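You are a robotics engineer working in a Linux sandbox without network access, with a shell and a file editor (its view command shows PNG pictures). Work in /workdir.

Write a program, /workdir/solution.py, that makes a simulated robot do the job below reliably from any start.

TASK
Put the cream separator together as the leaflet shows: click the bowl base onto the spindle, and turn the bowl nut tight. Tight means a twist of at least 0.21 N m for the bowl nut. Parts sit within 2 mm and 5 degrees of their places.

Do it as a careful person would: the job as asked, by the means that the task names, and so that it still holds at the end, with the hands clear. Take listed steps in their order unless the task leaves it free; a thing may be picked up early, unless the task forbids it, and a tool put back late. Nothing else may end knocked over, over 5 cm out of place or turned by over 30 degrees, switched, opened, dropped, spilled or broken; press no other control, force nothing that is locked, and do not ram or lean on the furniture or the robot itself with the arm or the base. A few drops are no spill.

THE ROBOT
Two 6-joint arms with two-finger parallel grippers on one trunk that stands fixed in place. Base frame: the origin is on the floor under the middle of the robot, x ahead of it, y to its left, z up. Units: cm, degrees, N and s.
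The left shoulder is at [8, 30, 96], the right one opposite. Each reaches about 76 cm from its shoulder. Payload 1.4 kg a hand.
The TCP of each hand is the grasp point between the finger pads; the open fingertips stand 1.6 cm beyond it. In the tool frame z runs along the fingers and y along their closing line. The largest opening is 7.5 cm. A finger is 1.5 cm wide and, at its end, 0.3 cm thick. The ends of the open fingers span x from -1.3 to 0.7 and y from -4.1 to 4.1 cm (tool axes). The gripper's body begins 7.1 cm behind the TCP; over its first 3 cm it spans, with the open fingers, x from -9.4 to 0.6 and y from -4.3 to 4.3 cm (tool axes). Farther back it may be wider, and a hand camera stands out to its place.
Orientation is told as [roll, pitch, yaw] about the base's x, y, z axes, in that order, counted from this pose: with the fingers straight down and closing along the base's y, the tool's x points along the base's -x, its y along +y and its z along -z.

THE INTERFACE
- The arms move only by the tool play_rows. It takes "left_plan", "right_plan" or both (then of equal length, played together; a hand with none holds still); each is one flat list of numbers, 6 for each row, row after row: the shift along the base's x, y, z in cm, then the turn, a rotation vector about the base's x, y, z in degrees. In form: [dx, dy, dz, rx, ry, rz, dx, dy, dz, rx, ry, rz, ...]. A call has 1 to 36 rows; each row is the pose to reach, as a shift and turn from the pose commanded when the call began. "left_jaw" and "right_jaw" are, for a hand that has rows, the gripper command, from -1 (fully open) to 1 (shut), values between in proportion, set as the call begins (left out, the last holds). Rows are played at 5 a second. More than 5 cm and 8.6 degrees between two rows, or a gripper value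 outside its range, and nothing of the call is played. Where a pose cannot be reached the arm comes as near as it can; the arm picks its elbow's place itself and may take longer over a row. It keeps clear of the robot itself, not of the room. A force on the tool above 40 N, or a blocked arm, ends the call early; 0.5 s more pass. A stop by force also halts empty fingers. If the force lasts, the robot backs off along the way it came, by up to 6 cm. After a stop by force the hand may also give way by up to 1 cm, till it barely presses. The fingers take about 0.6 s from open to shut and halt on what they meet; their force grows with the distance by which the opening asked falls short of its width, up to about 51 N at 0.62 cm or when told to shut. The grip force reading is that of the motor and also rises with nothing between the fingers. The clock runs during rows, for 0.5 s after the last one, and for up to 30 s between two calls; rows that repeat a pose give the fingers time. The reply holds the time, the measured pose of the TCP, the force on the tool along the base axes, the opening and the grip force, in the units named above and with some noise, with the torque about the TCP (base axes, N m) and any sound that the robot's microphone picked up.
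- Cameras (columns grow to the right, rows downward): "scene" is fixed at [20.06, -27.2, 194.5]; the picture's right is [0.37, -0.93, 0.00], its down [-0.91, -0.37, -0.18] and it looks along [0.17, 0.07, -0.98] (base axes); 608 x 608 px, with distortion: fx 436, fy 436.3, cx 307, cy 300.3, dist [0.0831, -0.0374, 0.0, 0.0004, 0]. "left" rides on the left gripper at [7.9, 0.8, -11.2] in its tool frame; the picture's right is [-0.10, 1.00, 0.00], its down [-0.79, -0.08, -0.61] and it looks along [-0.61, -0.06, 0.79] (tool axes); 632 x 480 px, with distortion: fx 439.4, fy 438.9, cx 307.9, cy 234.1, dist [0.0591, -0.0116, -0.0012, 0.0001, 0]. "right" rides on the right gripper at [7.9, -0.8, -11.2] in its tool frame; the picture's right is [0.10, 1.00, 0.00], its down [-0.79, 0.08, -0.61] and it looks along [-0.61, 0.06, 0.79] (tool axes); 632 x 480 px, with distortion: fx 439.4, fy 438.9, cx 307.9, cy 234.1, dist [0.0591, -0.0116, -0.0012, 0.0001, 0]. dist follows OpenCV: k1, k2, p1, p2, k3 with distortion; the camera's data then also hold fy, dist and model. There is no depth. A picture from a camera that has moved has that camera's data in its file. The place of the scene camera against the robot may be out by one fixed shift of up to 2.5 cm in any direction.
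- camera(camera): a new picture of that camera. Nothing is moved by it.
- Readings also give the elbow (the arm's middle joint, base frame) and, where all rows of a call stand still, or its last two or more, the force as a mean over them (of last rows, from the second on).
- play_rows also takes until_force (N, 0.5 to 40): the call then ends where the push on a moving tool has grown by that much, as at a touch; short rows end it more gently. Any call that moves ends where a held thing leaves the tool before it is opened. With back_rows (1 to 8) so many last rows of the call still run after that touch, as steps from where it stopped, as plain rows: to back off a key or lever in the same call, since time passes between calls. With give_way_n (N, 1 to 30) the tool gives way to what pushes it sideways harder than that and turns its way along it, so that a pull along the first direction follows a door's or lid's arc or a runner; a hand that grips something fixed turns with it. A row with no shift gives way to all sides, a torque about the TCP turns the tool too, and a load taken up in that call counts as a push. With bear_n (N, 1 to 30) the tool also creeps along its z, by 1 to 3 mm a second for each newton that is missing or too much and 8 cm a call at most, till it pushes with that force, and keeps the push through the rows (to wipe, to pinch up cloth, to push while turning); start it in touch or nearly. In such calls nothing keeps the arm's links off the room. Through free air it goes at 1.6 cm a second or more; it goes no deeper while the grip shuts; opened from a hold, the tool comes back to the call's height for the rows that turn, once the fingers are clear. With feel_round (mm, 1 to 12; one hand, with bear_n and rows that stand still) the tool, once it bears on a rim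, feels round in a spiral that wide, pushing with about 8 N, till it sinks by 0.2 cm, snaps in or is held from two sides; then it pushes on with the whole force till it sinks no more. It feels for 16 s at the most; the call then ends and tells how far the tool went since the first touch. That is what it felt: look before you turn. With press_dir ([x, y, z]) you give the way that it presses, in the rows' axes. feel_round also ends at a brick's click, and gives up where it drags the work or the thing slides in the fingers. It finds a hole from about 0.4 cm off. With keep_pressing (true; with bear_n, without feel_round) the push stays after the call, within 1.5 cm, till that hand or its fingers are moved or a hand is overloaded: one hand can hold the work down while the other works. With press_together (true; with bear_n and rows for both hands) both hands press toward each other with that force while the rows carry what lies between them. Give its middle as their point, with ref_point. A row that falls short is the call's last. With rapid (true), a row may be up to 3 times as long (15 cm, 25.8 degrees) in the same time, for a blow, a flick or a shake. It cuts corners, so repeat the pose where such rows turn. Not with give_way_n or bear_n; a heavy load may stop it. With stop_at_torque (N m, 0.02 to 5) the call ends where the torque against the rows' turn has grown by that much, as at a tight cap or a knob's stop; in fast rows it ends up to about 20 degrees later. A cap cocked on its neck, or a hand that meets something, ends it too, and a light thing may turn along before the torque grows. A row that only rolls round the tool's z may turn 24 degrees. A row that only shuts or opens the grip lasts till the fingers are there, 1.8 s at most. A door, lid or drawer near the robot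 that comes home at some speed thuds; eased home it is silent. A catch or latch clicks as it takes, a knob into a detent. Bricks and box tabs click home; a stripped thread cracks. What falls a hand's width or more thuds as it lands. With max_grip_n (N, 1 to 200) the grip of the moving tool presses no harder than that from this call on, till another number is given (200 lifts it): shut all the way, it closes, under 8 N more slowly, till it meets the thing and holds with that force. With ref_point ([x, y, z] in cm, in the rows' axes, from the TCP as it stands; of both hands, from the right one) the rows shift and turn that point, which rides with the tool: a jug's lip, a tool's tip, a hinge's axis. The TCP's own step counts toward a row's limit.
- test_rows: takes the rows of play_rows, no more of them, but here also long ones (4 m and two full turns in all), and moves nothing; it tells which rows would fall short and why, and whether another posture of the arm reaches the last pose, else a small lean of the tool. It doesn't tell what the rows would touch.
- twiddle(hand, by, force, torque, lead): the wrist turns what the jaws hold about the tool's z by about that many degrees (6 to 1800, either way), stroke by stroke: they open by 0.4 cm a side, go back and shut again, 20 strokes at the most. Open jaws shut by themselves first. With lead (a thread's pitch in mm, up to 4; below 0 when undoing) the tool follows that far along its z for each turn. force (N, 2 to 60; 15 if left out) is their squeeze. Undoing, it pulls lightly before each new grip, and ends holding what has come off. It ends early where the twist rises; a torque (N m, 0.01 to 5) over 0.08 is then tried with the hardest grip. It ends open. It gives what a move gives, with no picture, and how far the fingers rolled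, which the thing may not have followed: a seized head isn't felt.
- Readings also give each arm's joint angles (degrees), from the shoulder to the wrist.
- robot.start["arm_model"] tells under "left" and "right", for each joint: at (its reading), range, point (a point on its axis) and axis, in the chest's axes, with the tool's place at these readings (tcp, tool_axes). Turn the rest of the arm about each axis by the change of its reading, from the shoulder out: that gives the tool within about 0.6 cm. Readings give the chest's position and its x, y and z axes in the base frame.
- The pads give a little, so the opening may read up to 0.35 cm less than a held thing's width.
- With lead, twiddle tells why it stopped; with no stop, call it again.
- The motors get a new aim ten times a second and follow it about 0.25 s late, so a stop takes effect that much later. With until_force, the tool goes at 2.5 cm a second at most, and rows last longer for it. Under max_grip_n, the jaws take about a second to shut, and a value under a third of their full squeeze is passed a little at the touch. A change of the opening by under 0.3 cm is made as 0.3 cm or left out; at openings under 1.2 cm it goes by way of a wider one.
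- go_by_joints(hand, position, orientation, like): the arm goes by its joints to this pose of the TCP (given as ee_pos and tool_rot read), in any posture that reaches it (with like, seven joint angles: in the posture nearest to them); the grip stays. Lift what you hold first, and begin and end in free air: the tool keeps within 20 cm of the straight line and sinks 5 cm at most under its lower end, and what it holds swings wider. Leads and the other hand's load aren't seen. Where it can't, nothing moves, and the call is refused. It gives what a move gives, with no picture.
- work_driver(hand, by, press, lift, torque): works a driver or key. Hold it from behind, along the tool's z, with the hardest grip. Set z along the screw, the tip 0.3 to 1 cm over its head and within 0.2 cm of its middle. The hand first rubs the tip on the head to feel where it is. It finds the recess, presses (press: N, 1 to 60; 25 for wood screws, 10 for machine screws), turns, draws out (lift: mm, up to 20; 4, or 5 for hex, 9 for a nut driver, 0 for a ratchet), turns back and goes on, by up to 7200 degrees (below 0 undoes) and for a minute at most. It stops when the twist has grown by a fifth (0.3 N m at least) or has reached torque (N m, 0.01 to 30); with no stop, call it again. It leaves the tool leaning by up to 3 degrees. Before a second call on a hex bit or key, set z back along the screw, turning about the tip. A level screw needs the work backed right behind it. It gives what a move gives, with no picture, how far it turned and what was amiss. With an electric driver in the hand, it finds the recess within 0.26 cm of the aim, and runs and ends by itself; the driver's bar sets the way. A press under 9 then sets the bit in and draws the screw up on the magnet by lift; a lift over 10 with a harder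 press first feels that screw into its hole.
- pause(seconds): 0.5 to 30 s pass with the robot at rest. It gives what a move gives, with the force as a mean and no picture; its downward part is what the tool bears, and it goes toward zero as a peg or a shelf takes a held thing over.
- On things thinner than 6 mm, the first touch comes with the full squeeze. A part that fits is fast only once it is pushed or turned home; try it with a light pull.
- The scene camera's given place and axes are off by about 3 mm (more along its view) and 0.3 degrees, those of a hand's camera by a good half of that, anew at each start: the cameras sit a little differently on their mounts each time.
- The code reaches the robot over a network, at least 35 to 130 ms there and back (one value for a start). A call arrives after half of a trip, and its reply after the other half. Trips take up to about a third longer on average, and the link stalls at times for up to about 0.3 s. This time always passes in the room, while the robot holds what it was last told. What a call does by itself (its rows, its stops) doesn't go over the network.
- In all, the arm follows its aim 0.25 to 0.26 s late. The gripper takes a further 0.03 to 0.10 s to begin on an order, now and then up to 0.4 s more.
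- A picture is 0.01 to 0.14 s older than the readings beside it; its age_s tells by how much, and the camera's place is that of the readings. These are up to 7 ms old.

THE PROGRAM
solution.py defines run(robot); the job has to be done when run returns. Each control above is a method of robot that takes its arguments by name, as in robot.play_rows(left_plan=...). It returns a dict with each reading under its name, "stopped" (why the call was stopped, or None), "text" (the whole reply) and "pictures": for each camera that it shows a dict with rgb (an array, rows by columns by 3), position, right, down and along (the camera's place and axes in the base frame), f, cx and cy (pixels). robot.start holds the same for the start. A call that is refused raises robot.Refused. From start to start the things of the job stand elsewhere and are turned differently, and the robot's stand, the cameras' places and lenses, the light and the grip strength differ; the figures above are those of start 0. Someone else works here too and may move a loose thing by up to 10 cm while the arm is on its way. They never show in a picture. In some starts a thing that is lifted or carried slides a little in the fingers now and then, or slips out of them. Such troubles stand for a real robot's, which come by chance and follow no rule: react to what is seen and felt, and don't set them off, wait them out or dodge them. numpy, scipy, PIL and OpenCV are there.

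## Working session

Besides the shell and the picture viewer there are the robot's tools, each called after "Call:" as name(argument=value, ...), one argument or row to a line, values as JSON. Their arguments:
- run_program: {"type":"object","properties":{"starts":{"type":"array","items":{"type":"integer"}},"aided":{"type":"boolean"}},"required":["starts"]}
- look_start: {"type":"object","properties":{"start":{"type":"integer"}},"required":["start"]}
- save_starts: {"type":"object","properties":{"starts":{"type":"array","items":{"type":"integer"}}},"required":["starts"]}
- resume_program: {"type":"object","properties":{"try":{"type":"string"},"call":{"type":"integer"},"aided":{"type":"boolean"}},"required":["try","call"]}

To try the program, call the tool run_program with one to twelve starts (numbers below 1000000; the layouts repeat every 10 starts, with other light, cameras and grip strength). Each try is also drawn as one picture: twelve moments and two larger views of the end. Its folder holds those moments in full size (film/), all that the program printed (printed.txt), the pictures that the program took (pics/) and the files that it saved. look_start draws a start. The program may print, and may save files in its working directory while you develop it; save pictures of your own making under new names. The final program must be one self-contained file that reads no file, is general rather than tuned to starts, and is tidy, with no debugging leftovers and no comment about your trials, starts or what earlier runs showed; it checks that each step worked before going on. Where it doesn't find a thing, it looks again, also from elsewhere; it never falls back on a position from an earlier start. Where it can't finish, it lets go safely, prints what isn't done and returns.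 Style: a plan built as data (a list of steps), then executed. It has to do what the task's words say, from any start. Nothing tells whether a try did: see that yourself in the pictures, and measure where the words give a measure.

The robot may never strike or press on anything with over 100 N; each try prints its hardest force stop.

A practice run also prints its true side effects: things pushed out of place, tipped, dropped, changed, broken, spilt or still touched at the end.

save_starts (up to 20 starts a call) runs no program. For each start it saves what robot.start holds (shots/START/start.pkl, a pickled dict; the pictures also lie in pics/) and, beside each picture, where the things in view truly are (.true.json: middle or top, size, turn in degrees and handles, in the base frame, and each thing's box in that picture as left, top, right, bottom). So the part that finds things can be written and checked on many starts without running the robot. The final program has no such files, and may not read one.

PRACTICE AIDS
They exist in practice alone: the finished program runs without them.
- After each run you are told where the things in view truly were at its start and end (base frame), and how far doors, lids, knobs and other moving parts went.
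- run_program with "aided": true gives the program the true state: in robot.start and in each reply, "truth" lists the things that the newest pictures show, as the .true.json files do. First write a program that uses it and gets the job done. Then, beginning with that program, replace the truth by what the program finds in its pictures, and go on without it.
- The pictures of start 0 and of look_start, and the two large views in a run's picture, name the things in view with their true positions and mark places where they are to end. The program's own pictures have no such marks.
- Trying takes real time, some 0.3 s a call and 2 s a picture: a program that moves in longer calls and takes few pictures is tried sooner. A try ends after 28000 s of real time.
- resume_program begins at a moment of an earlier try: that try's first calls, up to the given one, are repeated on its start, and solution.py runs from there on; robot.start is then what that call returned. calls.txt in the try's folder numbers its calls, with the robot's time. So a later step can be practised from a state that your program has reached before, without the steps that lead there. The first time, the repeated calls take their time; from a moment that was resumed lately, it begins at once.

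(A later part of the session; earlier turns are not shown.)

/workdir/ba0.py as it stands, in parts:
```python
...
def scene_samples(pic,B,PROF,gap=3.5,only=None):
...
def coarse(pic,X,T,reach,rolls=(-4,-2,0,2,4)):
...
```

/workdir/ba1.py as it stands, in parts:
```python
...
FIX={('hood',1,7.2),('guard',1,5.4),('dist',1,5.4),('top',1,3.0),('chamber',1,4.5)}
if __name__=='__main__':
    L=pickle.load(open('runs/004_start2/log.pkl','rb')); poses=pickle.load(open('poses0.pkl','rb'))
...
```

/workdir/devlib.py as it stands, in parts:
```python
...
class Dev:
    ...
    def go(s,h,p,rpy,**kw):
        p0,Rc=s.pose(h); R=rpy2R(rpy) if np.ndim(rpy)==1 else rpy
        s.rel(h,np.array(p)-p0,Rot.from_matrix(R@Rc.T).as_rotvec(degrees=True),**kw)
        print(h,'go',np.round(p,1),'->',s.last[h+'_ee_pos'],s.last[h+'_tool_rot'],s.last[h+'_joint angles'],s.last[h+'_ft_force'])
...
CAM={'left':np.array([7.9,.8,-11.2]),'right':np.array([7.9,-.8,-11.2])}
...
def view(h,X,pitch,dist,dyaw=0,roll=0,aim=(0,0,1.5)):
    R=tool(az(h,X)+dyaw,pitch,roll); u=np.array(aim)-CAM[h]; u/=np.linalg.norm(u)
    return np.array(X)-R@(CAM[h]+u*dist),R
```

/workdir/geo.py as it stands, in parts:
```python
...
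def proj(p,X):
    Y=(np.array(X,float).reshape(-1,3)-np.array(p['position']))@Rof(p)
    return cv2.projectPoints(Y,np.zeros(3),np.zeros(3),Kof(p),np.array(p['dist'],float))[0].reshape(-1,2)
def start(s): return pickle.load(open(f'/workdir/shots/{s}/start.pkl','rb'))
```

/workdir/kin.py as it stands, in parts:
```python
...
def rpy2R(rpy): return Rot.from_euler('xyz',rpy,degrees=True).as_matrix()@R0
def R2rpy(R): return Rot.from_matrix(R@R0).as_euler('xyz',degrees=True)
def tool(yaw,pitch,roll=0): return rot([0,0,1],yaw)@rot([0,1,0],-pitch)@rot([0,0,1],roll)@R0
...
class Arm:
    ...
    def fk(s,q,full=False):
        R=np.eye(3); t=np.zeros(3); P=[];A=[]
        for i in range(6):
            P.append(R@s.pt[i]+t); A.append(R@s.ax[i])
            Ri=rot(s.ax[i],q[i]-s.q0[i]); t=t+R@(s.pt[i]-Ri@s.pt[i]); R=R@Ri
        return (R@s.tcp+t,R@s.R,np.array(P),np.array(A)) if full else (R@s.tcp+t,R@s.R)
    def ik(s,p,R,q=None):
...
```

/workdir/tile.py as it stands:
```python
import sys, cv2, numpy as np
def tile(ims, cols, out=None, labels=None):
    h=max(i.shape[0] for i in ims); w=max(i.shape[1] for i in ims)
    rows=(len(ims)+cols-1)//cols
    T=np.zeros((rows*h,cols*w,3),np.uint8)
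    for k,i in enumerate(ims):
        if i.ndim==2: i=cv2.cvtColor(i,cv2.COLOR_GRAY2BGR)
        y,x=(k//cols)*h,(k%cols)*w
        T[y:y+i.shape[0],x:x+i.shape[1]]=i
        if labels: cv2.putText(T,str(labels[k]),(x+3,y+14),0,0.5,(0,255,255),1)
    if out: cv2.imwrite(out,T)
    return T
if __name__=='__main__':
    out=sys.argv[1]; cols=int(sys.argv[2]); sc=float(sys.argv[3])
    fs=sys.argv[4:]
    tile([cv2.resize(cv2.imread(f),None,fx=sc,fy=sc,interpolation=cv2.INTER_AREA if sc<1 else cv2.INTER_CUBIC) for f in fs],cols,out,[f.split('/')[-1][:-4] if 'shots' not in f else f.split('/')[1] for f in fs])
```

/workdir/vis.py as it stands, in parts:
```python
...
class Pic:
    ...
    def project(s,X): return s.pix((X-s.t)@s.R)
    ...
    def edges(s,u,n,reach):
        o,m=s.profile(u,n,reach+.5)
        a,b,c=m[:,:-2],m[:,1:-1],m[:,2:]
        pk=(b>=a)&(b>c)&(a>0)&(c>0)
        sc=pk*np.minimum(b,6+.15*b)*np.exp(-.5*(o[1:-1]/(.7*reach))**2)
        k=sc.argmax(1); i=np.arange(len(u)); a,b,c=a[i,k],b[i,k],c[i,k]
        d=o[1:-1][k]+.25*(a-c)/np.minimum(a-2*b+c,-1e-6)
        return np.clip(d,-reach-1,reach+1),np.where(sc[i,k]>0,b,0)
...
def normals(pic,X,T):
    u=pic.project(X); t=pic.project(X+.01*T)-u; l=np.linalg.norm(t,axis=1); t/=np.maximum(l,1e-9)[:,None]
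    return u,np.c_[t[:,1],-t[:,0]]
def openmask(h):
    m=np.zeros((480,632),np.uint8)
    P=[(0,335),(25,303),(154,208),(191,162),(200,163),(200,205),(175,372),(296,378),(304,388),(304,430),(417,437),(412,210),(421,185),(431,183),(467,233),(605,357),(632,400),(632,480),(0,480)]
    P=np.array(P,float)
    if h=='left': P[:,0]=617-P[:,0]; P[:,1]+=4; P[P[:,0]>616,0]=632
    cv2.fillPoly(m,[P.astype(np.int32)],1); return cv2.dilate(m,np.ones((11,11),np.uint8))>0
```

View /workdir/v/a.png

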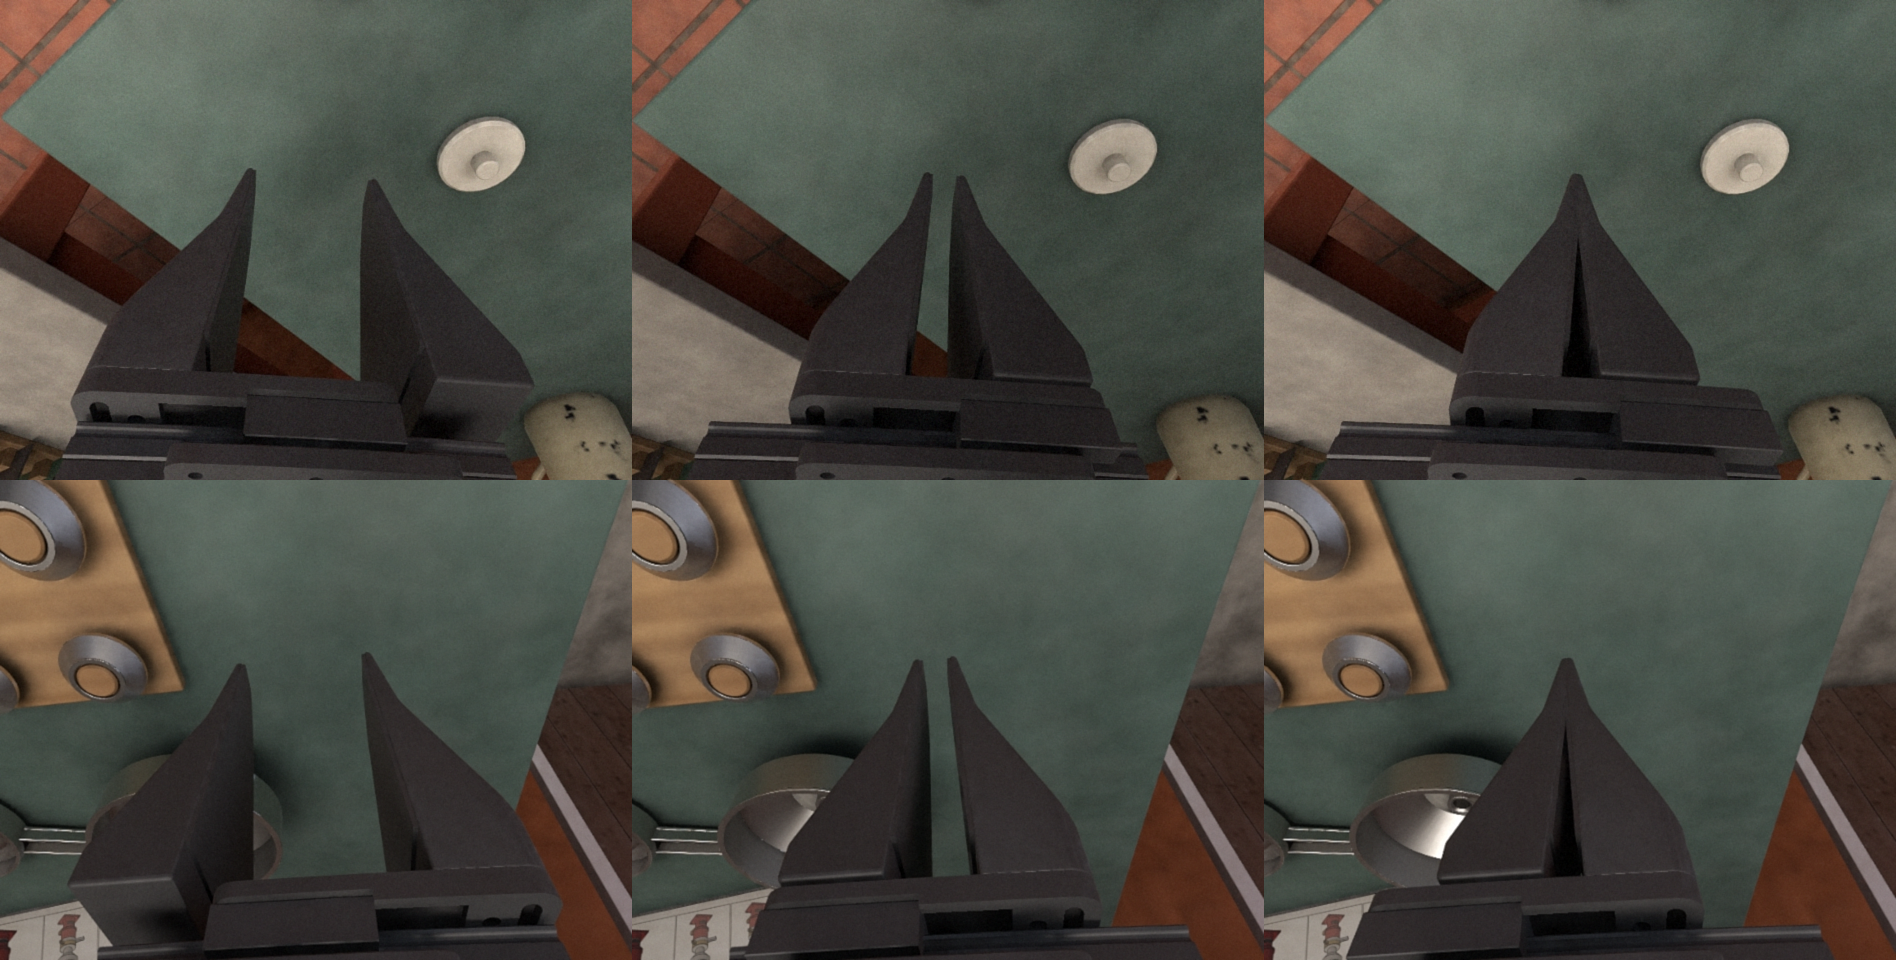

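```bash
cd /workdir; sed -n '/^class J/,/^def run/p' solution.py | head -n -1 >> devlib.py; cat > solution.py <<'E'
import sys; sys.path.insert(0,'/workdir')
from devlib import *
def run(robot):
    a=J(robot,'right'); rs=np.random.RandomState(0)
    q0,e=a.A.ik(np.array([52,-16,96.]),tool(17,32)); a.go(q0,'go',2)
    sg=np.array([1,1,1,-1,1,1.])
    for name,amp,n in (('A',3,2),('B',3,5),('C',2.4,1)):
        for k in range(10):
            q=q0+(0 if k<4 else rs.uniform(-.6,.6,6))
            a.go(q-amp*sg,'back'); a.go(q,name,0,n)
    for name,seq in (('D',[2.4,-1.8,1.4,-1.1,.85,-.65,.45,-.25]),):
        for k in range(10):
            q=q0+(0 if k<4 else rs.uniform(-.6,.6,6)); band=np.array([.3,1,.55,.7,.5,.6])
            p0,R0_=a.A.fk(a.q); rows=[]
            for m in list(np.repeat(seq,2))+[0]:
                p,R=a.A.fk(q+m*band*sg*1.2); rows+=[*(p-p0),*Rot.from_matrix(R@R0_.T).as_rotvec(degrees=True)]
            r=robot.play_rows(right_plan=[float(x) for x in rows]); a.q=q; a.log.append((name,q,r))
    pics=[]
    a.go(a.A.ik(np.array([42,-12,92.]),tool(0,0))[0],'x',2)
    b=J(robot,'left')
    for p in ([36,8,97.],[42,0,93.]):
        q,e=b.A.ik(np.array(p),tool(-85,52)); print(e)
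        b.go(q,'x',2); pics.append((b.log[-1][2],robot.camera(camera='left')))
    pickle.dump((a.log,pics),open('log.pkl','wb'))
E
```

```text
(no output)
```

Call:
run_program(
  starts=[2],
  aided=true,
)

```text
start 2: the program crashed; ended at 62 s after 62 calls; force stops 0; side effects: none; picture: runs/006_start2/film.png
truly, at the start (base frame, cm): bowl seal middle [43.5, -38.0, 76.2], turned -90.0 degrees; milk distributor middle [48.2, -12.0, 76.7], turned -88.0 degrees; cone disc middle [42.5, 23.4, 76.7], turned -89.0 degrees; cone disc middle [42.7, 15.2, 76.7], turned -89.0 degrees; cone disc middle [42.9, 7.0, 76.7], turned -89.0 degrees; cone disc middle [43.1, -1.2, 76.7], turned -89.0 degrees; cone disc middle [50.7, 23.6, 76.7], turned -89.0 degrees; cone disc middle [50.9, 15.4, 76.7], turned -89.0 degrees; cone disc middle [51.1, 7.2, 76.7], turned -89.0 degrees; top disc middle [51.3, -1.0, 77.6], turned -89.0 degrees; bowl hood middle [43.2, -48.2, 77.6], turned -121.0 degrees; bowl guard middle [54.4, -28.1, 76.7], turned -98.0 degrees; skim spout middle [67.4, 6.6, 75.2], turned 73.0 degrees; cream spout middle [70.6, -29.3, 75.2], turned -73.0 degrees; float chamber middle [57.5, -41.5, 76.2], turned -90.0 degrees; milk float middle [54.0, -57.5, 75.0], turned -101.0 degrees
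truly, at the end (base frame, cm): bowl seal middle [43.5, -38.0, 76.2], turned -90.0 degrees; cone disc middle [42.5, 23.4, 76.7], turned -89.0 degrees; cone disc middle [42.7, 15.2, 76.7], turned -89.0 degrees; cone disc middle [42.9, 7.0, 76.7], turned -89.0 degrees; cone disc middle [43.1, -1.2, 76.7], turned -89.0 degrees; cone disc middle [50.7, 23.6, 76.7], turned -89.0 degrees; cone disc middle [50.9, 15.4, 76.7], turned -89.0 degrees; cone disc middle [51.1, 7.2, 76.7], turned -89.0 degrees; top disc middle [51.3, -1.0, 77.6], turned -89.0 degrees; bowl hood middle [43.2, -48.2, 77.6], turned -121.0 degrees; bowl guard middle [54.4, -28.1, 76.7], turned -98.0 degrees; skim spout middle [67.4, 6.6, 75.2], turned 73.0 degrees; cream spout middle [70.6, -29.3, 75.2], turned -73.0 degrees; float chamber middle [57.5, -41.5, 76.2], turned -90.0 degrees; milk float middle [54.0, -57.5, 75.0], turned -101.0 degrees; milk tank middle [64.0, 25.9, 77.3], turned -92.0 degrees
Traceback (most recent call last):
  File "solution.py", line 17, in run
    r=robot.play_rows(right_plan=[float(x) for x in rows]); a.q=q; a.log.append((name,q,r))
Refused: row 3 steps farther than a row can; nothing moved
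```

```bash
cd /workdir; sed -i 's/\[2.4,-1.8,1.4,-1.1,.85,-.65,.45,-.25\]/[1.5,-1.25,1.05,-.85,.65,-.45,.25]/' solution.py
grep -n "1.5,-1.25" solution.py
```

```text
11:    for name,seq in (('D',[1.5,-1.25,1.05,-.85,.65,-.45,.25]),):
```

Call:
run_program(
  starts=[2],
  aided=true,
)

```text
start 2: the program ran to its end; ended at 107 s after 76 calls; force stops 0; side effects: none; picture: runs/007_start2/film.png
truly, at the start (base frame, cm): bowl seal middle [43.5, -38.0, 76.2], turned -90.0 degrees; milk distributor middle [48.2, -12.0, 76.7], turned -88.0 degrees; cone disc middle [42.5, 23.4, 76.7], turned -89.0 degrees; cone disc middle [42.7, 15.2, 76.7], turned -89.0 degrees; cone disc middle [42.9, 7.0, 76.7], turned -89.0 degrees; cone disc middle [43.1, -1.2, 76.7], turned -89.0 degrees; cone disc middle [50.7, 23.6, 76.7], turned -89.0 degrees; cone disc middle [50.9, 15.4, 76.7], turned -89.0 degrees; cone disc middle [51.1, 7.2, 76.7], turned -89.0 degrees; top disc middle [51.3, -1.0, 77.6], turned -89.0 degrees; bowl hood middle [43.2, -48.2, 77.6], turned -121.0 degrees; bowl guard middle [54.4, -28.1, 76.7], turned -98.0 degrees; skim spout middle [67.4, 6.6, 75.2], turned 73.0 degrees; cream spout middle [70.6, -29.3, 75.2], turned -73.0 degrees; float chamber middle [57.5, -41.5, 76.2], turned -90.0 degrees; milk float middle [54.0, -57.5, 75.0], turned -101.0 degrees
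truly, at the end (base frame, cm): bowl seal middle [43.5, -38.0, 76.2], turned -90.0 degrees; milk distributor middle [48.2, -12.0, 76.7], turned -88.0 degrees; cone disc middle [42.9, 7.0, 76.7], turned -89.0 degrees; cone disc middle [43.1, -1.2, 76.7], turned -89.0 degrees; cone disc middle [50.9, 15.4, 76.7], turned -89.0 degrees; cone disc middle [51.1, 7.2, 76.7], turned -89.0 degrees; top disc middle [51.3, -1.0, 77.6], turned -89.0 degrees; bowl hood middle [43.2, -48.2, 77.6], turned -121.0 degrees; bowl guard middle [54.4, -28.1, 76.7], turned -98.0 degrees; skim spout middle [67.4, 6.6, 75.2], turned 73.0 degrees; cream spout middle [70.6, -29.3, 75.2], turned -73.0 degrees; float chamber middle [57.5, -41.5, 76.2], turned -90.0 degrees; milk float middle [54.0, -57.5, 75.0], turned -101.0 degrees; milk tank middle [64.0, 25.9, 77.3], turned -92.0 degrees; tank stopper middle [69.2, -44.4, 78.7], turned -92.0 degrees; bowl base middle [42.2, -28.4, 78.8], turned -103.0 degrees
3.384374387085695e-05
1.1431194690998279e-05
```

```bash
cd /workdir; python3 - <<'E'
import pickle,numpy as np,cv2,geo
from kin import *
from tile import tile
np.set_printoptions(precision=2,suppress=True,linewidth=220)
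log,pics=pickle.load(open('runs/007_start2/log.pkl','rb'))
I=[0,1,3,4,5,6]; A=Arm(geo.start(2),'right')
for n in 'ABCD':
    S=[(np.array(r['right_joint angles'])[I]-q,np.array(r['right_ee_pos'])-A.fk(q)[0]) for t,q,r in log if t==n]
    e=np.array([s[0] for s in S]); p=np.array([s[1] for s in S])
    print(n,'q',e.mean(0),e[:4].std(0),e.std(0),'p',p.mean(0),p[:4].std(0),p.std(0))
ims=[]
for r,c in pics:
    p=c['pictures']['left']; im=(255*(p['rgb'][:,:,::-1]/255)**.6).astype(np.uint8); im=cv2.resize(im,None,fx=1.5,fy=1.5)
    P=np.array(r['right_ee_pos']); R=rpy2R(r['right_tool_rot'])
    for x in range(-10,11,2):
        for z in range(-16,3,2):
            u=geo.proj(p,P+R@[x,3.75,z])[0]*1.5; cv2.circle(im,tuple(u.astype(int)),2 if x or z else 4,(0,255,0) if x and z else (0,0,255),-1)
    ims.append(im[::-1,::-1])
tile(ims,2,'v/a.png')
E
```

```text
A q [-0.18 -0.89 -0.6   0.49 -0.27 -0.26] [0.07 0.24 0.46 0.29 0.17 0.16] [0.1  0.37 0.55 0.3  0.19 0.16] p [ 0.07 -0.08  0.98] [0.1  0.03 0.14] [0.13 0.07 0.11]
B q [-0.29 -0.81 -0.31  0.39 -0.4  -0.33] [0.1  0.27 0.31 0.22 0.16 0.09] [0.08 0.22 0.31 0.21 0.15 0.09] p [ 0.03 -0.18  0.76] [0.06 0.07 0.05] [0.06 0.05 0.06]
C q [-0.33 -1.11 -0.3   0.07 -0.22 -0.34] [0.   0.07 0.22 0.23 0.11 0.08] [0.12 0.18 0.46 0.27 0.15 0.15] p [ 0.15 -0.21  1.04] [0.07 0.03 0.07] [0.15 0.08 0.13]
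D q [ 0.01 -0.08  0.35 -0.16 -0.02 -0.1 ] [0.   0.1  0.12 0.08 0.1  0.1 ] [0.09 0.12 0.18 0.2  0.13 0.12] p [-0.07 -0.04 -0.16] [0.03 0.02 0.06] [0.07 0.06 0.11]
```

View /workdir/v/a.png

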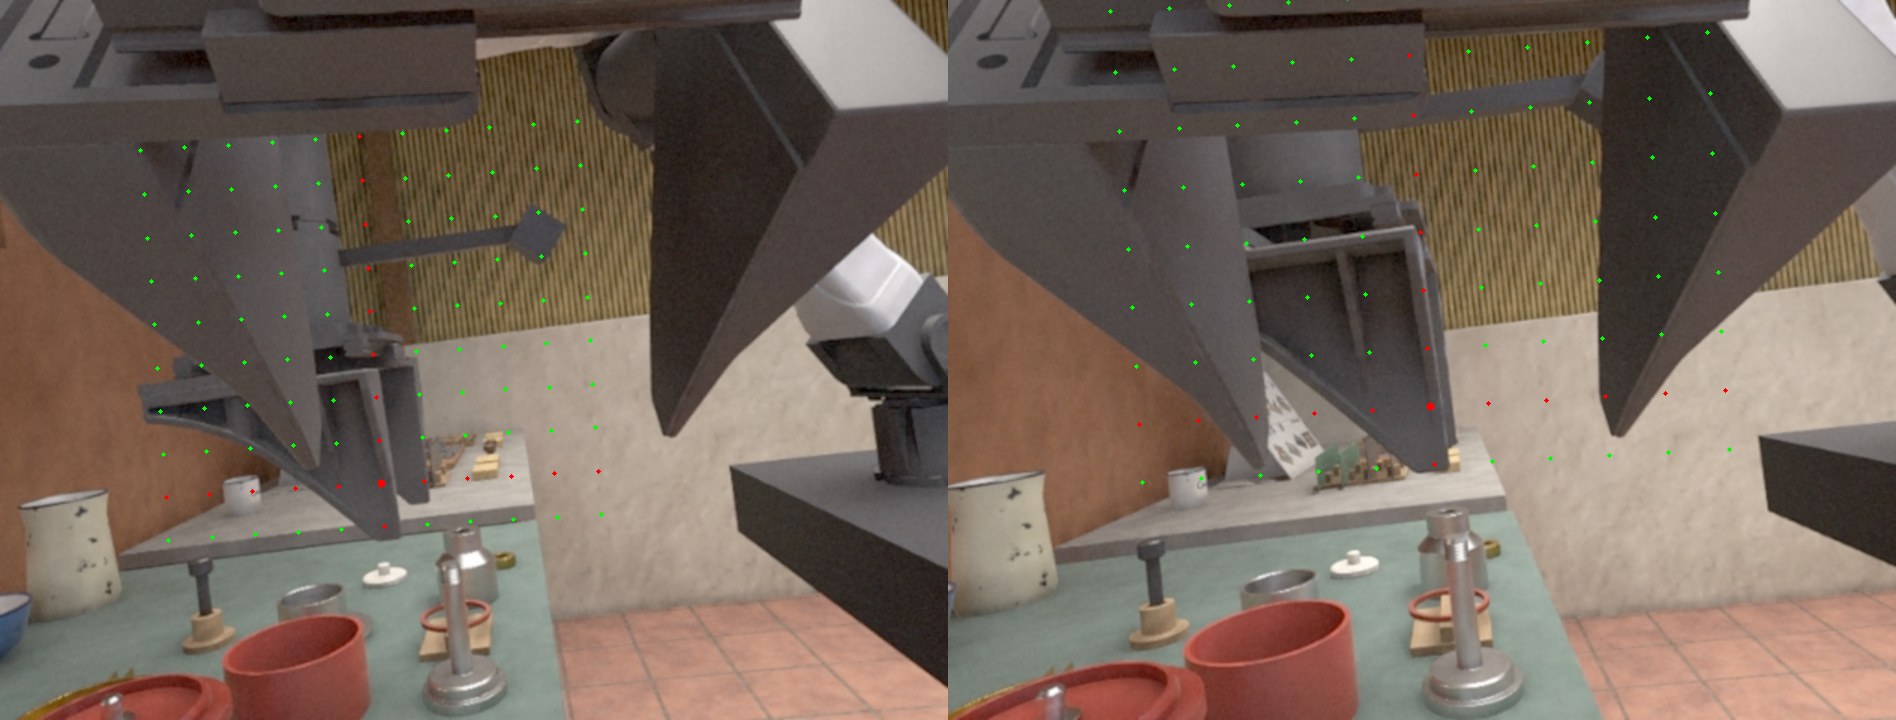

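```bash
cd /workdir
python3 - <<'E'
import pickle,numpy as np,geo
from kin import *
np.set_printoptions(precision=2,suppress=True,linewidth=220)
log,pics=pickle.load(open('runs/005_start2/log.pkl','rb'))
I=[0,1,3,4,5,6]; A=Arm(geo.start(2),'right')
E=[];T=[];TT=[];DP=[]
for t,q,r in log:
    if t[0] not in 'jp' or t=='jaw': continue
    qa=np.array(r['right_joint angles'])[I]; p,R,P,ax=A.fk(qa,True)
    J=np.r_[np.cross(ax,p-P).T/100,ax.T]; T.append(J.T@np.r_[r['right_ft_force'],r['right_torque']]); E.append(qa-q); TT.append(t); DP.append(np.r_[p-r['right_ee_pos'],R2rpy(R)-r['right_tool_rot']])
E=np.array(E);T=np.array(T);TT=np.array(TT); print(np.mean(DP,0),np.std(DP,0))
for j in range(6):
    c=np.polyfit(np.radians(E[:,j]),T[:,j],1); print(j,c,np.degrees(-c[1]/c[0]),np.std(T[:,j]-np.polyval(c,np.radians(E[:,j]))))
print(T[TT=='j1',1]);print(T[TT=='j3',3]); print(T[TT=='pause'][:6])
E
cat > solution.py <<'E'
import sys; sys.path.insert(0,'/workdir')
from devlib import *
def run(robot):
    rs=np.random.RandomState(1); out=[]
    for h,lo,hi in (('right',(42,-55),(66,5)),('left',(42,-25),(66,25))):
        a=J(robot,h); home=a.q.copy(); n=0
        def line(p,R):
            p0,R0_=a.A.fk(a.q); rv=Rot.from_matrix(R@R0_.T).as_rotvec(); m=max(2,math.ceil(np.linalg.norm(p-p0)/3),math.ceil(np.linalg.norm(rv)/.11)); q=a.q; rows=[]
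            for k in range(1,m+1):
                pk=p0+(p-p0)*k/m; Rk=Rot.from_rotvec(rv*k/m).as_matrix()@R0_
                q,e=a.A.ik(pk,Rk,q)
                if e>.02 or q[2]<22 or (pk+Rk@CAM[h])[2]<88 or (pk+Rk@CAM[h])[0]<24 and (pk+Rk@CAM[h])[2]<100 or m>34: return False
                rows+=[*(pk-p0),*np.degrees(rv*k/m)]
            r=robot.play_rows(**{h+'_plan':[float(x) for x in rows+rows[-6:]]}); a.q=q
            if r['stopped']: print(r['stopped'])
            return r
        other=J(robot,'left' if h=='right' else 'right')
        if h=='right': other.go(other.A.ik(np.array([26,46,99.]),tool(0,0))[0])
        while n<45:
            X=[*rs.uniform(lo,hi),rs.uniform(76,86)]
            p,R=view(h,X,rs.uniform(0,52),rs.uniform(18,34),rs.uniform(-65,65),rs.uniform(-12,12),(0,0,3))
            if p[2]<89 or p[0]<33: continue
            r=line(p,R)
            if r: n+=1; out.append((h,a.q.copy(),r,robot.camera(camera=h)))
        a.go(a.A.ik(np.array([40,-30 if h=='right' else 30,98.]),tool(0,15))[0]); a.go(a.A.ik(np.array([26,-46 if h=='right' else 46,99.]),tool(0,0))[0])
    pickle.dump((robot.start,out),open('log.pkl','wb'))
E
```

```text
Traceback (most recent call last):
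  File "<stdin>", line 8, in <module>
IndexError: string index out of range
```

Call:
run_program(
  starts=[2,12,22],
  aided=true,
)

```text
start 2: the program ran to its end; ended at 276 s after 185 calls; force stops 0; side effects: none; picture: runs/008_start2/film.png
truly, at the start (base frame, cm): bowl seal middle [43.5, -38.0, 76.2], turned -90.0 degrees; milk distributor middle [48.2, -12.0, 76.7], turned -88.0 degrees; cone disc middle [42.5, 23.4, 76.7], turned -89.0 degrees; cone disc middle [42.7, 15.2, 76.7], turned -89.0 degrees; cone disc middle [42.9, 7.0, 76.7], turned -89.0 degrees; cone disc middle [43.1, -1.2, 76.7], turned -89.0 degrees; cone disc middle [50.7, 23.6, 76.7], turned -89.0 degrees; cone disc middle [50.9, 15.4, 76.7], turned -89.0 degrees; cone disc middle [51.1, 7.2, 76.7], turned -89.0 degrees; top disc middle [51.3, -1.0, 77.6], turned -89.0 degrees; bowl hood middle [43.2, -48.2, 77.6], turned -121.0 degrees; bowl guard middle [54.4, -28.1, 76.7], turned -98.0 degrees; skim spout middle [67.4, 6.6, 75.2], turned 73.0 degrees; cream spout middle [70.6, -29.3, 75.2], turned -73.0 degrees; float chamber middle [57.5, -41.5, 76.2], turned -90.0 degrees; milk float middle [54.0, -57.5, 75.0], turned -101.0 degrees
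truly, at the end (base frame, cm): bowl seal middle [43.5, -38.0, 76.2], turned -90.0 degrees; milk distributor middle [48.2, -12.0, 76.7], turned -88.0 degrees; cone disc middle [42.5, 23.4, 76.7], turned -89.0 degrees; cone disc middle [42.7, 15.2, 76.7], turned -89.0 degrees; cone disc middle [42.9, 7.0, 76.7], turned -89.0 degrees; cone disc middle [43.1, -1.2, 76.7], turned -89.0 degrees; cone disc middle [50.7, 23.6, 76.7], turned -89.0 degrees; cone disc middle [50.9, 15.4, 76.7], turned -89.0 degrees; cone disc middle [51.1, 7.2, 76.7], turned -89.0 degrees; top disc middle [51.3, -1.0, 77.6], turned -89.0 degrees; bowl hood middle [43.2, -48.2, 77.6], turned -121.0 degrees; bowl guard middle [54.4, -28.1, 76.7], turned -98.0 degrees; skim spout middle [67.4, 6.6, 75.2], turned 73.0 degrees; cream spout middle [70.6, -29.3, 75.2], turned -73.0 degrees; float chamber middle [57.5, -41.5, 76.2], turned -90.0 degrees; milk float middle [54.0, -57.5, 75.0], turned -101.0 degrees

start 12: the program ran to its end; ended at 279 s after 185 calls; force stops 0; side effects: none; picture: runs/008_start12/film.png
truly, at the start (base frame, cm): bowl seal middle [43.5, -38.0, 76.2], turned -90.0 degrees; milk distributor middle [48.2, -12.0, 76.7], turned -88.0 degrees; cone disc middle [42.5, 23.4, 76.7], turned -89.0 degrees; cone disc middle [42.7, 15.2, 76.7], turned -89.0 degrees; cone disc middle [42.9, 7.0, 76.7], turned -89.0 degrees; cone disc middle [43.1, -1.2, 76.7], turned -89.0 degrees; cone disc middle [50.7, 23.6, 76.7], turned -89.0 degrees; cone disc middle [50.9, 15.4, 76.7], turned -89.0 degrees; cone disc middle [51.1, 7.2, 76.7], turned -89.0 degrees; top disc middle [51.3, -1.0, 77.6], turned -89.0 degrees; bowl hood middle [43.2, -48.2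, 77.6], turned -121.0 degrees; bowl guard middle [54.4, -28.1, 76.7], turned -98.0 degrees; skim spout middle [67.4, 6.5, 75.2], turned 73.0 degrees; cream spout middle [70.6, -29.3, 75.2], turned -73.0 degrees; float chamber middle [57.5, -41.5, 76.2], turned -90.0 degrees; milk float middle [54.0, -57.5, 75.0], turned -101.0 degrees
truly, at the end (base frame, cm): bowl seal middle [43.5, -38.0, 76.2], turned -90.0 degrees; milk distributor middle [48.2, -12.0, 76.7], turned -88.0 degrees; cone disc middle [42.5, 23.4, 76.7], turned -89.0 degrees; cone disc middle [42.7, 15.2, 76.7], turned -89.0 degrees; cone disc middle [42.9, 7.0, 76.7], turned -89.0 degrees; cone disc middle [43.1, -1.2, 76.7], turned -89.0 degrees; cone disc middle [50.7, 23.6, 76.7], turned -89.0 degrees; cone disc middle [50.9, 15.4, 76.7], turned -89.0 degrees; cone disc middle [51.1, 7.2, 76.7], turned -89.0 degrees; top disc middle [51.3, -1.0, 77.6], turned -89.0 degrees; bowl hood middle [43.2, -48.2, 77.6], turned -121.0 degrees; bowl guard middle [54.4, -28.1, 76.7], turned -98.0 degrees; skim spout middle [67.4, 6.5, 75.2], turned 73.0 degrees; cream spout middle [70.6, -29.3, 75.2], turned -73.0 degrees; float chamber middle [57.5, -41.5, 76.2], turned -90.0 degrees; milk float middle [54.0, -57.5, 75.0], turned -101.0 degrees

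start 22: the program ran to its end; ended at 271 s after 185 calls; force stops 0; side effects: none; picture: runs/008_start22/film.png
truly, at the start (base frame, cm): bowl seal middle [43.5, -38.0, 76.2], turned -90.0 degrees; milk distributor middle [48.2, -12.0, 76.7], turned -88.0 degrees; cone disc middle [42.5, 23.4, 76.7], turned -89.0 degrees; cone disc middle [42.7, 15.2, 76.7], turned -89.0 degrees; cone disc middle [42.9, 7.0, 76.7], turned -89.0 degrees; cone disc middle [43.1, -1.2, 76.7], turned -89.0 degrees; cone disc middle [50.7, 23.6, 76.7], turned -89.0 degrees; cone disc middle [50.9, 15.4, 76.7], turned -89.0 degrees; cone disc middle [51.1, 7.2, 76.7], turned -89.0 degrees; top disc middle [51.3, -1.0, 77.6], turned -89.0 degrees; bowl hood middle [43.2, -48.2, 77.6], turned -121.0 degrees; bowl guard middle [54.4, -28.1, 76.7], turned -98.0 degrees; skim spout middle [67.4, 6.5, 75.2], turned 73.0 degrees; cream spout middle [70.6, -29.3, 75.2], turned -73.0 degrees; float chamber middle [57.5, -41.5, 76.2], turned -90.0 degrees; milk float middle [54.0, -57.5, 75.0], turned -101.0 degrees
truly, at the end (base frame, cm): bowl seal middle [43.5, -38.0, 76.2], turned -90.0 degrees; milk distributor middle [48.2, -12.0, 76.7], turned -88.0 degrees; cone disc middle [42.5, 23.4, 76.7], turned -89.0 degrees; cone disc middle [42.7, 15.2, 76.7], turned -89.0 degrees; cone disc middle [42.9, 7.0, 76.7], turned -89.0 degrees; cone disc middle [43.1, -1.2, 76.7], turned -89.0 degrees; cone disc middle [50.7, 23.6, 76.7], turned -89.0 degrees; cone disc middle [50.9, 15.4, 76.7], turned -89.0 degrees; cone disc middle [51.1, 7.2, 76.7], turned -89.0 degrees; top disc middle [51.3, -1.0, 77.6], turned -89.0 degrees; bowl hood middle [43.2, -48.2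, 77.6], turned -121.0 degrees; bowl guard middle [54.4, -28.1, 76.7], turned -98.0 degrees; skim spout middle [67.4, 6.5, 75.2], turned 73.0 degrees; cream spout middle [70.6, -29.3, 75.2], turned -73.0 degrees; float chamber middle [57.5, -41.5, 76.2], turned -90.0 degrees; milk float middle [54.0, -57.5, 75.0], turned -101.0 degrees
```

```bash
cd /workdir
python3 - <<'E'
import pickle,numpy as np,geo
from kin import *
np.set_printoptions(precision=2,suppress=True,linewidth=220)
log,pics=pickle.load(open('runs/005_start2/log.pkl','rb'))
I=[0,1,3,4,5,6]; A=Arm(geo.start(2),'right')
E=[];T=[];TT=[];DP=[]
for t,q,r in log:
    if not t or t[0] not in 'jp' or t=='jaw': continue
    qa=np.array(r['right_joint angles'])[I]; p,R,P,ax=A.fk(qa,True)
    J=np.r_[np.cross(ax,p-P).T/100,ax.T]; T.append(J.T@np.r_[r['right_ft_force'],r['right_torque']]); E.append(qa-q); TT.append(t); DP.append(np.r_[p-r['right_ee_pos'],R2rpy(R)-r['right_tool_rot']])
E=np.array(E);T=np.array(T);TT=np.array(TT); print(np.mean(DP,0),np.std(DP,0))
for j in range(6):
    c=np.polyfit(np.radians(E[:,j]),T[:,j],1); print(j,c,round(np.degrees(-c[1]/c[0]),2),round(np.std(T[:,j]-np.polyval(c,np.radians(E[:,j]))),3))
print(T[TT=='j1',1]);print(T[TT=='j3',3])
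E
cat > prof1.py <<'E'
PROF={
'drive':[(0,.8),(4.32,.8),(4.32,7.08),(5.57,7.08),(5.57,7.84),(4.55,7.84),(4.55,8.2),(4.3,8.48),(4.2,8.48),(4.2,7.84),(.95,7.84),(.95,8.2),(.46,8.2),(.46,9.36),(.32,9.6),(0,9.6)],
'base':[(0,0),(3.18,0),(3.18,.73),(2.58,.73),(2.58,1.63),(.8,1.63),(.8,9.45),(.6,9.66),(0,9.66)],
'seal':[(2.76,0),(3.15,0),(3.15,.39),(2.76,.39)],
'dist':[(.85,0),(2.48,0),(2.48,.3),(1.45,1.33),(1.17,1.42),(1.17,5.22),(1.0,5.4),(.85,5.4)],
'disc':[(2.2,0),(2.48,0),(2.48,.3),(1.5,1.33),(1.22,1.33),(1.22,1.0)],
'top':[(2.2,0),(2.48,0),(2.48,.3),(1.53,1.25),(1.53,3.0),(1.23,3.0),(1.23,1.0)],
'hood':[(2.76,0),(3.13,0),(3.13,4.17),(1.99,5.3),(1.99,7.2),(.85,7.2),(.85,6.8),(1.67,6.8),(1.67,5.18),(2.76,3.91)],
'nut':[(.83,0),(1.6,0),(1.6,1.23),(.83,1.23)],
'guard':[(4.68,0),(5.04,0),(5.04,5.4),(4.68,5.4)],
'skim':[(5.1,0),(5.47,0),(5.47,2.43),(5.2,2.43),(5.2,.76),(3.79,.76),(2.65,1.8),(2.47,1.8),(3.49,.44),(5.1,.44)],
'cream':[(4.8,0),(5.1,0),(5.1,.45),(5.47,.45),(5.47,2.43),(5.2,2.43),(5.2,.8),(2.5,.8),(2.5,1.84),(2.16,1.84),(2.16,.5),(4.8,.5)],
'chamber':[(0,0),(5.1,0),(5.1,.45),(5.5,.45),(5.5,.75),(2.6,1.3),(2.6,1.64),(3.13,1.64),(3.13,4.5),(2.9,4.5),(2.9,1.94),(.26,1.94),(.26,.99),(0,.99)],
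'float':[(0,0),(2.59,0),(2.59,.69),(.69,.91),(.69,2.05),(0,2.05)],
'tank':[(0,0),(2.76,0),(2.76,.54),(3.51,.54),(6.94,3.47),(6.94,6.56),(6.55,6.56),(6.55,3.48),(3.3,.97),(1.06,.97),(1.06,2.58),(.67,2.58),(.67,.97),(0,.97)],
'tap':[(0,0),(2.38,0),(2.38,.68),(1.39,.68),(1.39,2.93),(.57,2.93),(.57,7.2),(1.12,7.2),(1.12,8.4),(.95,8.58),(0,8.58)],
}
E
cat > ba2.py <<'E'
from ba1 import *
import prof1, geo
from kin import *
PR0,B,_=pickle.load(open('ba1.pkl','rb'))
def load(s):
    st,out=pickle.load(open(f'runs/008_start{s}/log.pkl','rb')); return st,out
def fitpose(pic,B,PR,sched=(12,8,5,3,2)):
    t0=pic.t.copy()
    for reach in sched:
        sm=scene_samples(pic,B,PR,5); X=np.vstack([s[2] for s in sm]); T=np.vstack([s[3] for s in sm])
        for it in range(2):
            u,nr=normals(pic,X,T); d,m=pic.edges(u,nr,reach); w=np.clip((m-.8)/3,0,1)/(1+(d/(.25*reach))**2)**2*.3
            G=np.stack([((pic.project(X+.01*e)-u)*nr).sum(1)/.01 for e in np.eye(3)],1); J=np.c_[-G,-np.cross(X-pic.t,G)]
            x=np.linalg.solve(J.T@(J*w[:,None])+np.diag([1,1,1,400,400,400]),J.T@(w*d)+np.r_[t0-pic.t,0,0,0])
            pic.t=pic.t+x[:3]; pic.R=Rot.from_rotvec(x[3:]).as_matrix()@pic.R
    return ((np.abs(d)<.8)&(m>1.5)).mean()
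if __name__=='__main__':
    s=int(sys.argv[1]); st,out=load(s); res=[]; last={}
    for h,q,r,c in out:
        best=None
        for mode in range(2):
            pic=Pic(c['pictures'][h],openmask(h)); Rr,tr=pic.R.copy(),pic.t.copy()
            if mode==0:
                if h not in last: continue
                dR=Rot.from_rotvec(np.median([l[0] for l in last[h]],0)).as_matrix(); pic.R=pic.R@dR; pic.t=pic.t+Rr@np.median([l[1] for l in last[h]],0)
                sm=scene_samples(pic,B,prof1.PROF,10); coarse(pic,np.vstack([x[2] for x in sm]),np.vstack([x[3] for x in sm]),2.4,(0,))
            else:
                sm=scene_samples(pic,B,prof1.PROF,10); coarse(pic,np.vstack([x[2] for x in sm]),np.vstack([x[3] for x in sm]),6,(-6,-3,0,3,6))
            sc=fitpose(pic,B,prof1.PROF)
            if best is None or sc>best[0]: best=(sc,pic.R,pic.t)
            if sc>.55: break
        if best[0]>.5: last.setdefault(h,[]).append((Rot.from_matrix(Rr.T@best[1]).as_rotvec(),Rr.T@(best[2]-tr)))
        res.append(best)
    print(s,np.round([r[0] for r in res],2).tolist()); pickle.dump(res,open(f'poses{s}.pkl','wb'))
E
(OMP_NUM_THREADS=1 python3 ba2.py 2; OMP_NUM_THREADS=1 python3 ba2.py 22) & OMP_NUM_THREADS=1 python3 ba2.py 12; wait
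```

```text
[-0.    0.    0.02  0.02 -0.02 -0.01] [0.02 0.03 0.03 0.04 0.06 0.05]
0 [17.1  -0.01] 0.04 0.228
1 [1.24 0.04] -1.74 0.311
2 [25.65  0.05] -0.12 0.458
3 [10.19  0.11] -0.62 0.326
4 [3.17 0.01] -0.15 0.083
5 [ 0.84 -0.  ] 0.32 0.03
[-0.25 -0.   -0.32 -0.32 -0.04 -0.26  0.44  0.42  0.43  0.19 -0.08  0.09  0.31  0.31 -0.04  0.47 -0.4  -0.04 -0.09 -0.15 -0.36 -0.19  0.48 -0.22 -0.03 -0.2   0.   -0.22 -0.51 -0.27  0.13 -0.06]
[-0.39 -0.16 -0.47 -0.12  0.36 -0.3   0.52 -0.11 -0.5  -0.1  -0.57  0.38  0.3   0.04 -0.03  0.51  0.64  0.11 -0.03 -0.11 -0.4   0.7  -0.34  0.23 -0.01 -0.07  0.46 -0.38  0.07  0.49 -0.06 -0.22]
12 [0.71, 0.73, 0.66, 0.73, 0.74, 0.66, 0.66, 0.69, 0.68, 0.63, 0.66, 0.68, 0.6, 0.65, 0.6, 0.56, 0.73, 0.76, 0.66, 0.67, 0.75, 0.72, 0.54, 0.73, 0.69, 0.65, 0.66, 0.74, 0.7, 0.65, 0.74, 0.73, 0.77, 0.69, 0.62, 0.63, 0.68, 0.77, 0.69, 0.67, 0.54, 0.67, 0.71, 0.7, 0.74, 0.59, 0.58, 0.58, 0.58, 0.66, 0.68, 0.61, 0.61, 0.57, 0.67, 0.6, 0.64, 0.72, 0.57, 0.58, 0.55, 0.6, 0.56, 0.61, 0.7, 0.63, 0.56, 0.63, 0.61, 0.64, 0.65, 0.62, 0.63, 0.61, 0.67, 0.58, 0.62, 0.58, 0.56, 0.7, 0.63, 0.62, 0.63, 0.65, 0.61, 0.39, 0.59, 0.59, 0.66, 0.61]
2 [0.7, 0.71, 0.66, 0.66, 0.72, 0.65, 0.62, 0.66, 0.65, 0.64, 0.68, 0.67, 0.59, 0.69, 0.6, 0.56, 0.72, 0.7, 0.65, 0.68, 0.73, 0.72, 0.55, 0.71, 0.67, 0.64, 0.66, 0.73, 0.64, 0.63, 0.72, 0.7, 0.76, 0.66, 0.61, 0.64, 0.64, 0.73, 0.67, 0.66, 0.49, 0.68, 0.7, 0.71, 0.71, 0.58, 0.59, 0.58, 0.6, 0.48, 0.65, 0.58, 0.55, 0.54, 0.62, 0.59, 0.59, 0.7, 0.58, 0.61, 0.54, 0.59, 0.54, 0.55, 0.66, 0.62, 0.55, 0.58, 0.55, 0.58, 0.59, 0.57, 0.6, 0.51, 0.63, 0.53, 0.59, 0.59, 0.56, 0.67, 0.57, 0.59, 0.6, 0.63, 0.6, 0.27, 0.58, 0.57, 0.59, 0.56]Traceback (most recent call last):
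  File "/workdir/ba2.py", line 28, in <module>
    sm=scene_samples(pic,B,prof1.PROF,10); coarse(pic,np.vstack([x[2] for x in sm]),np.vstack([x[3] for x in sm]),6,(-6,-3,0,3,6))
                                                      ~~~~~~~~~^^^^^^^^^^^^^^^^^^^^
    return _nx.concatenate(arrs, 0, dtype=dtype, casting=casting)
           ~~~~~~~~~~~~~~~^^^^^^^^^^^^^^^^^^^^^^^^^^^^^^^^^^^^^^^
ValueError: need at least one array to concatenate
```

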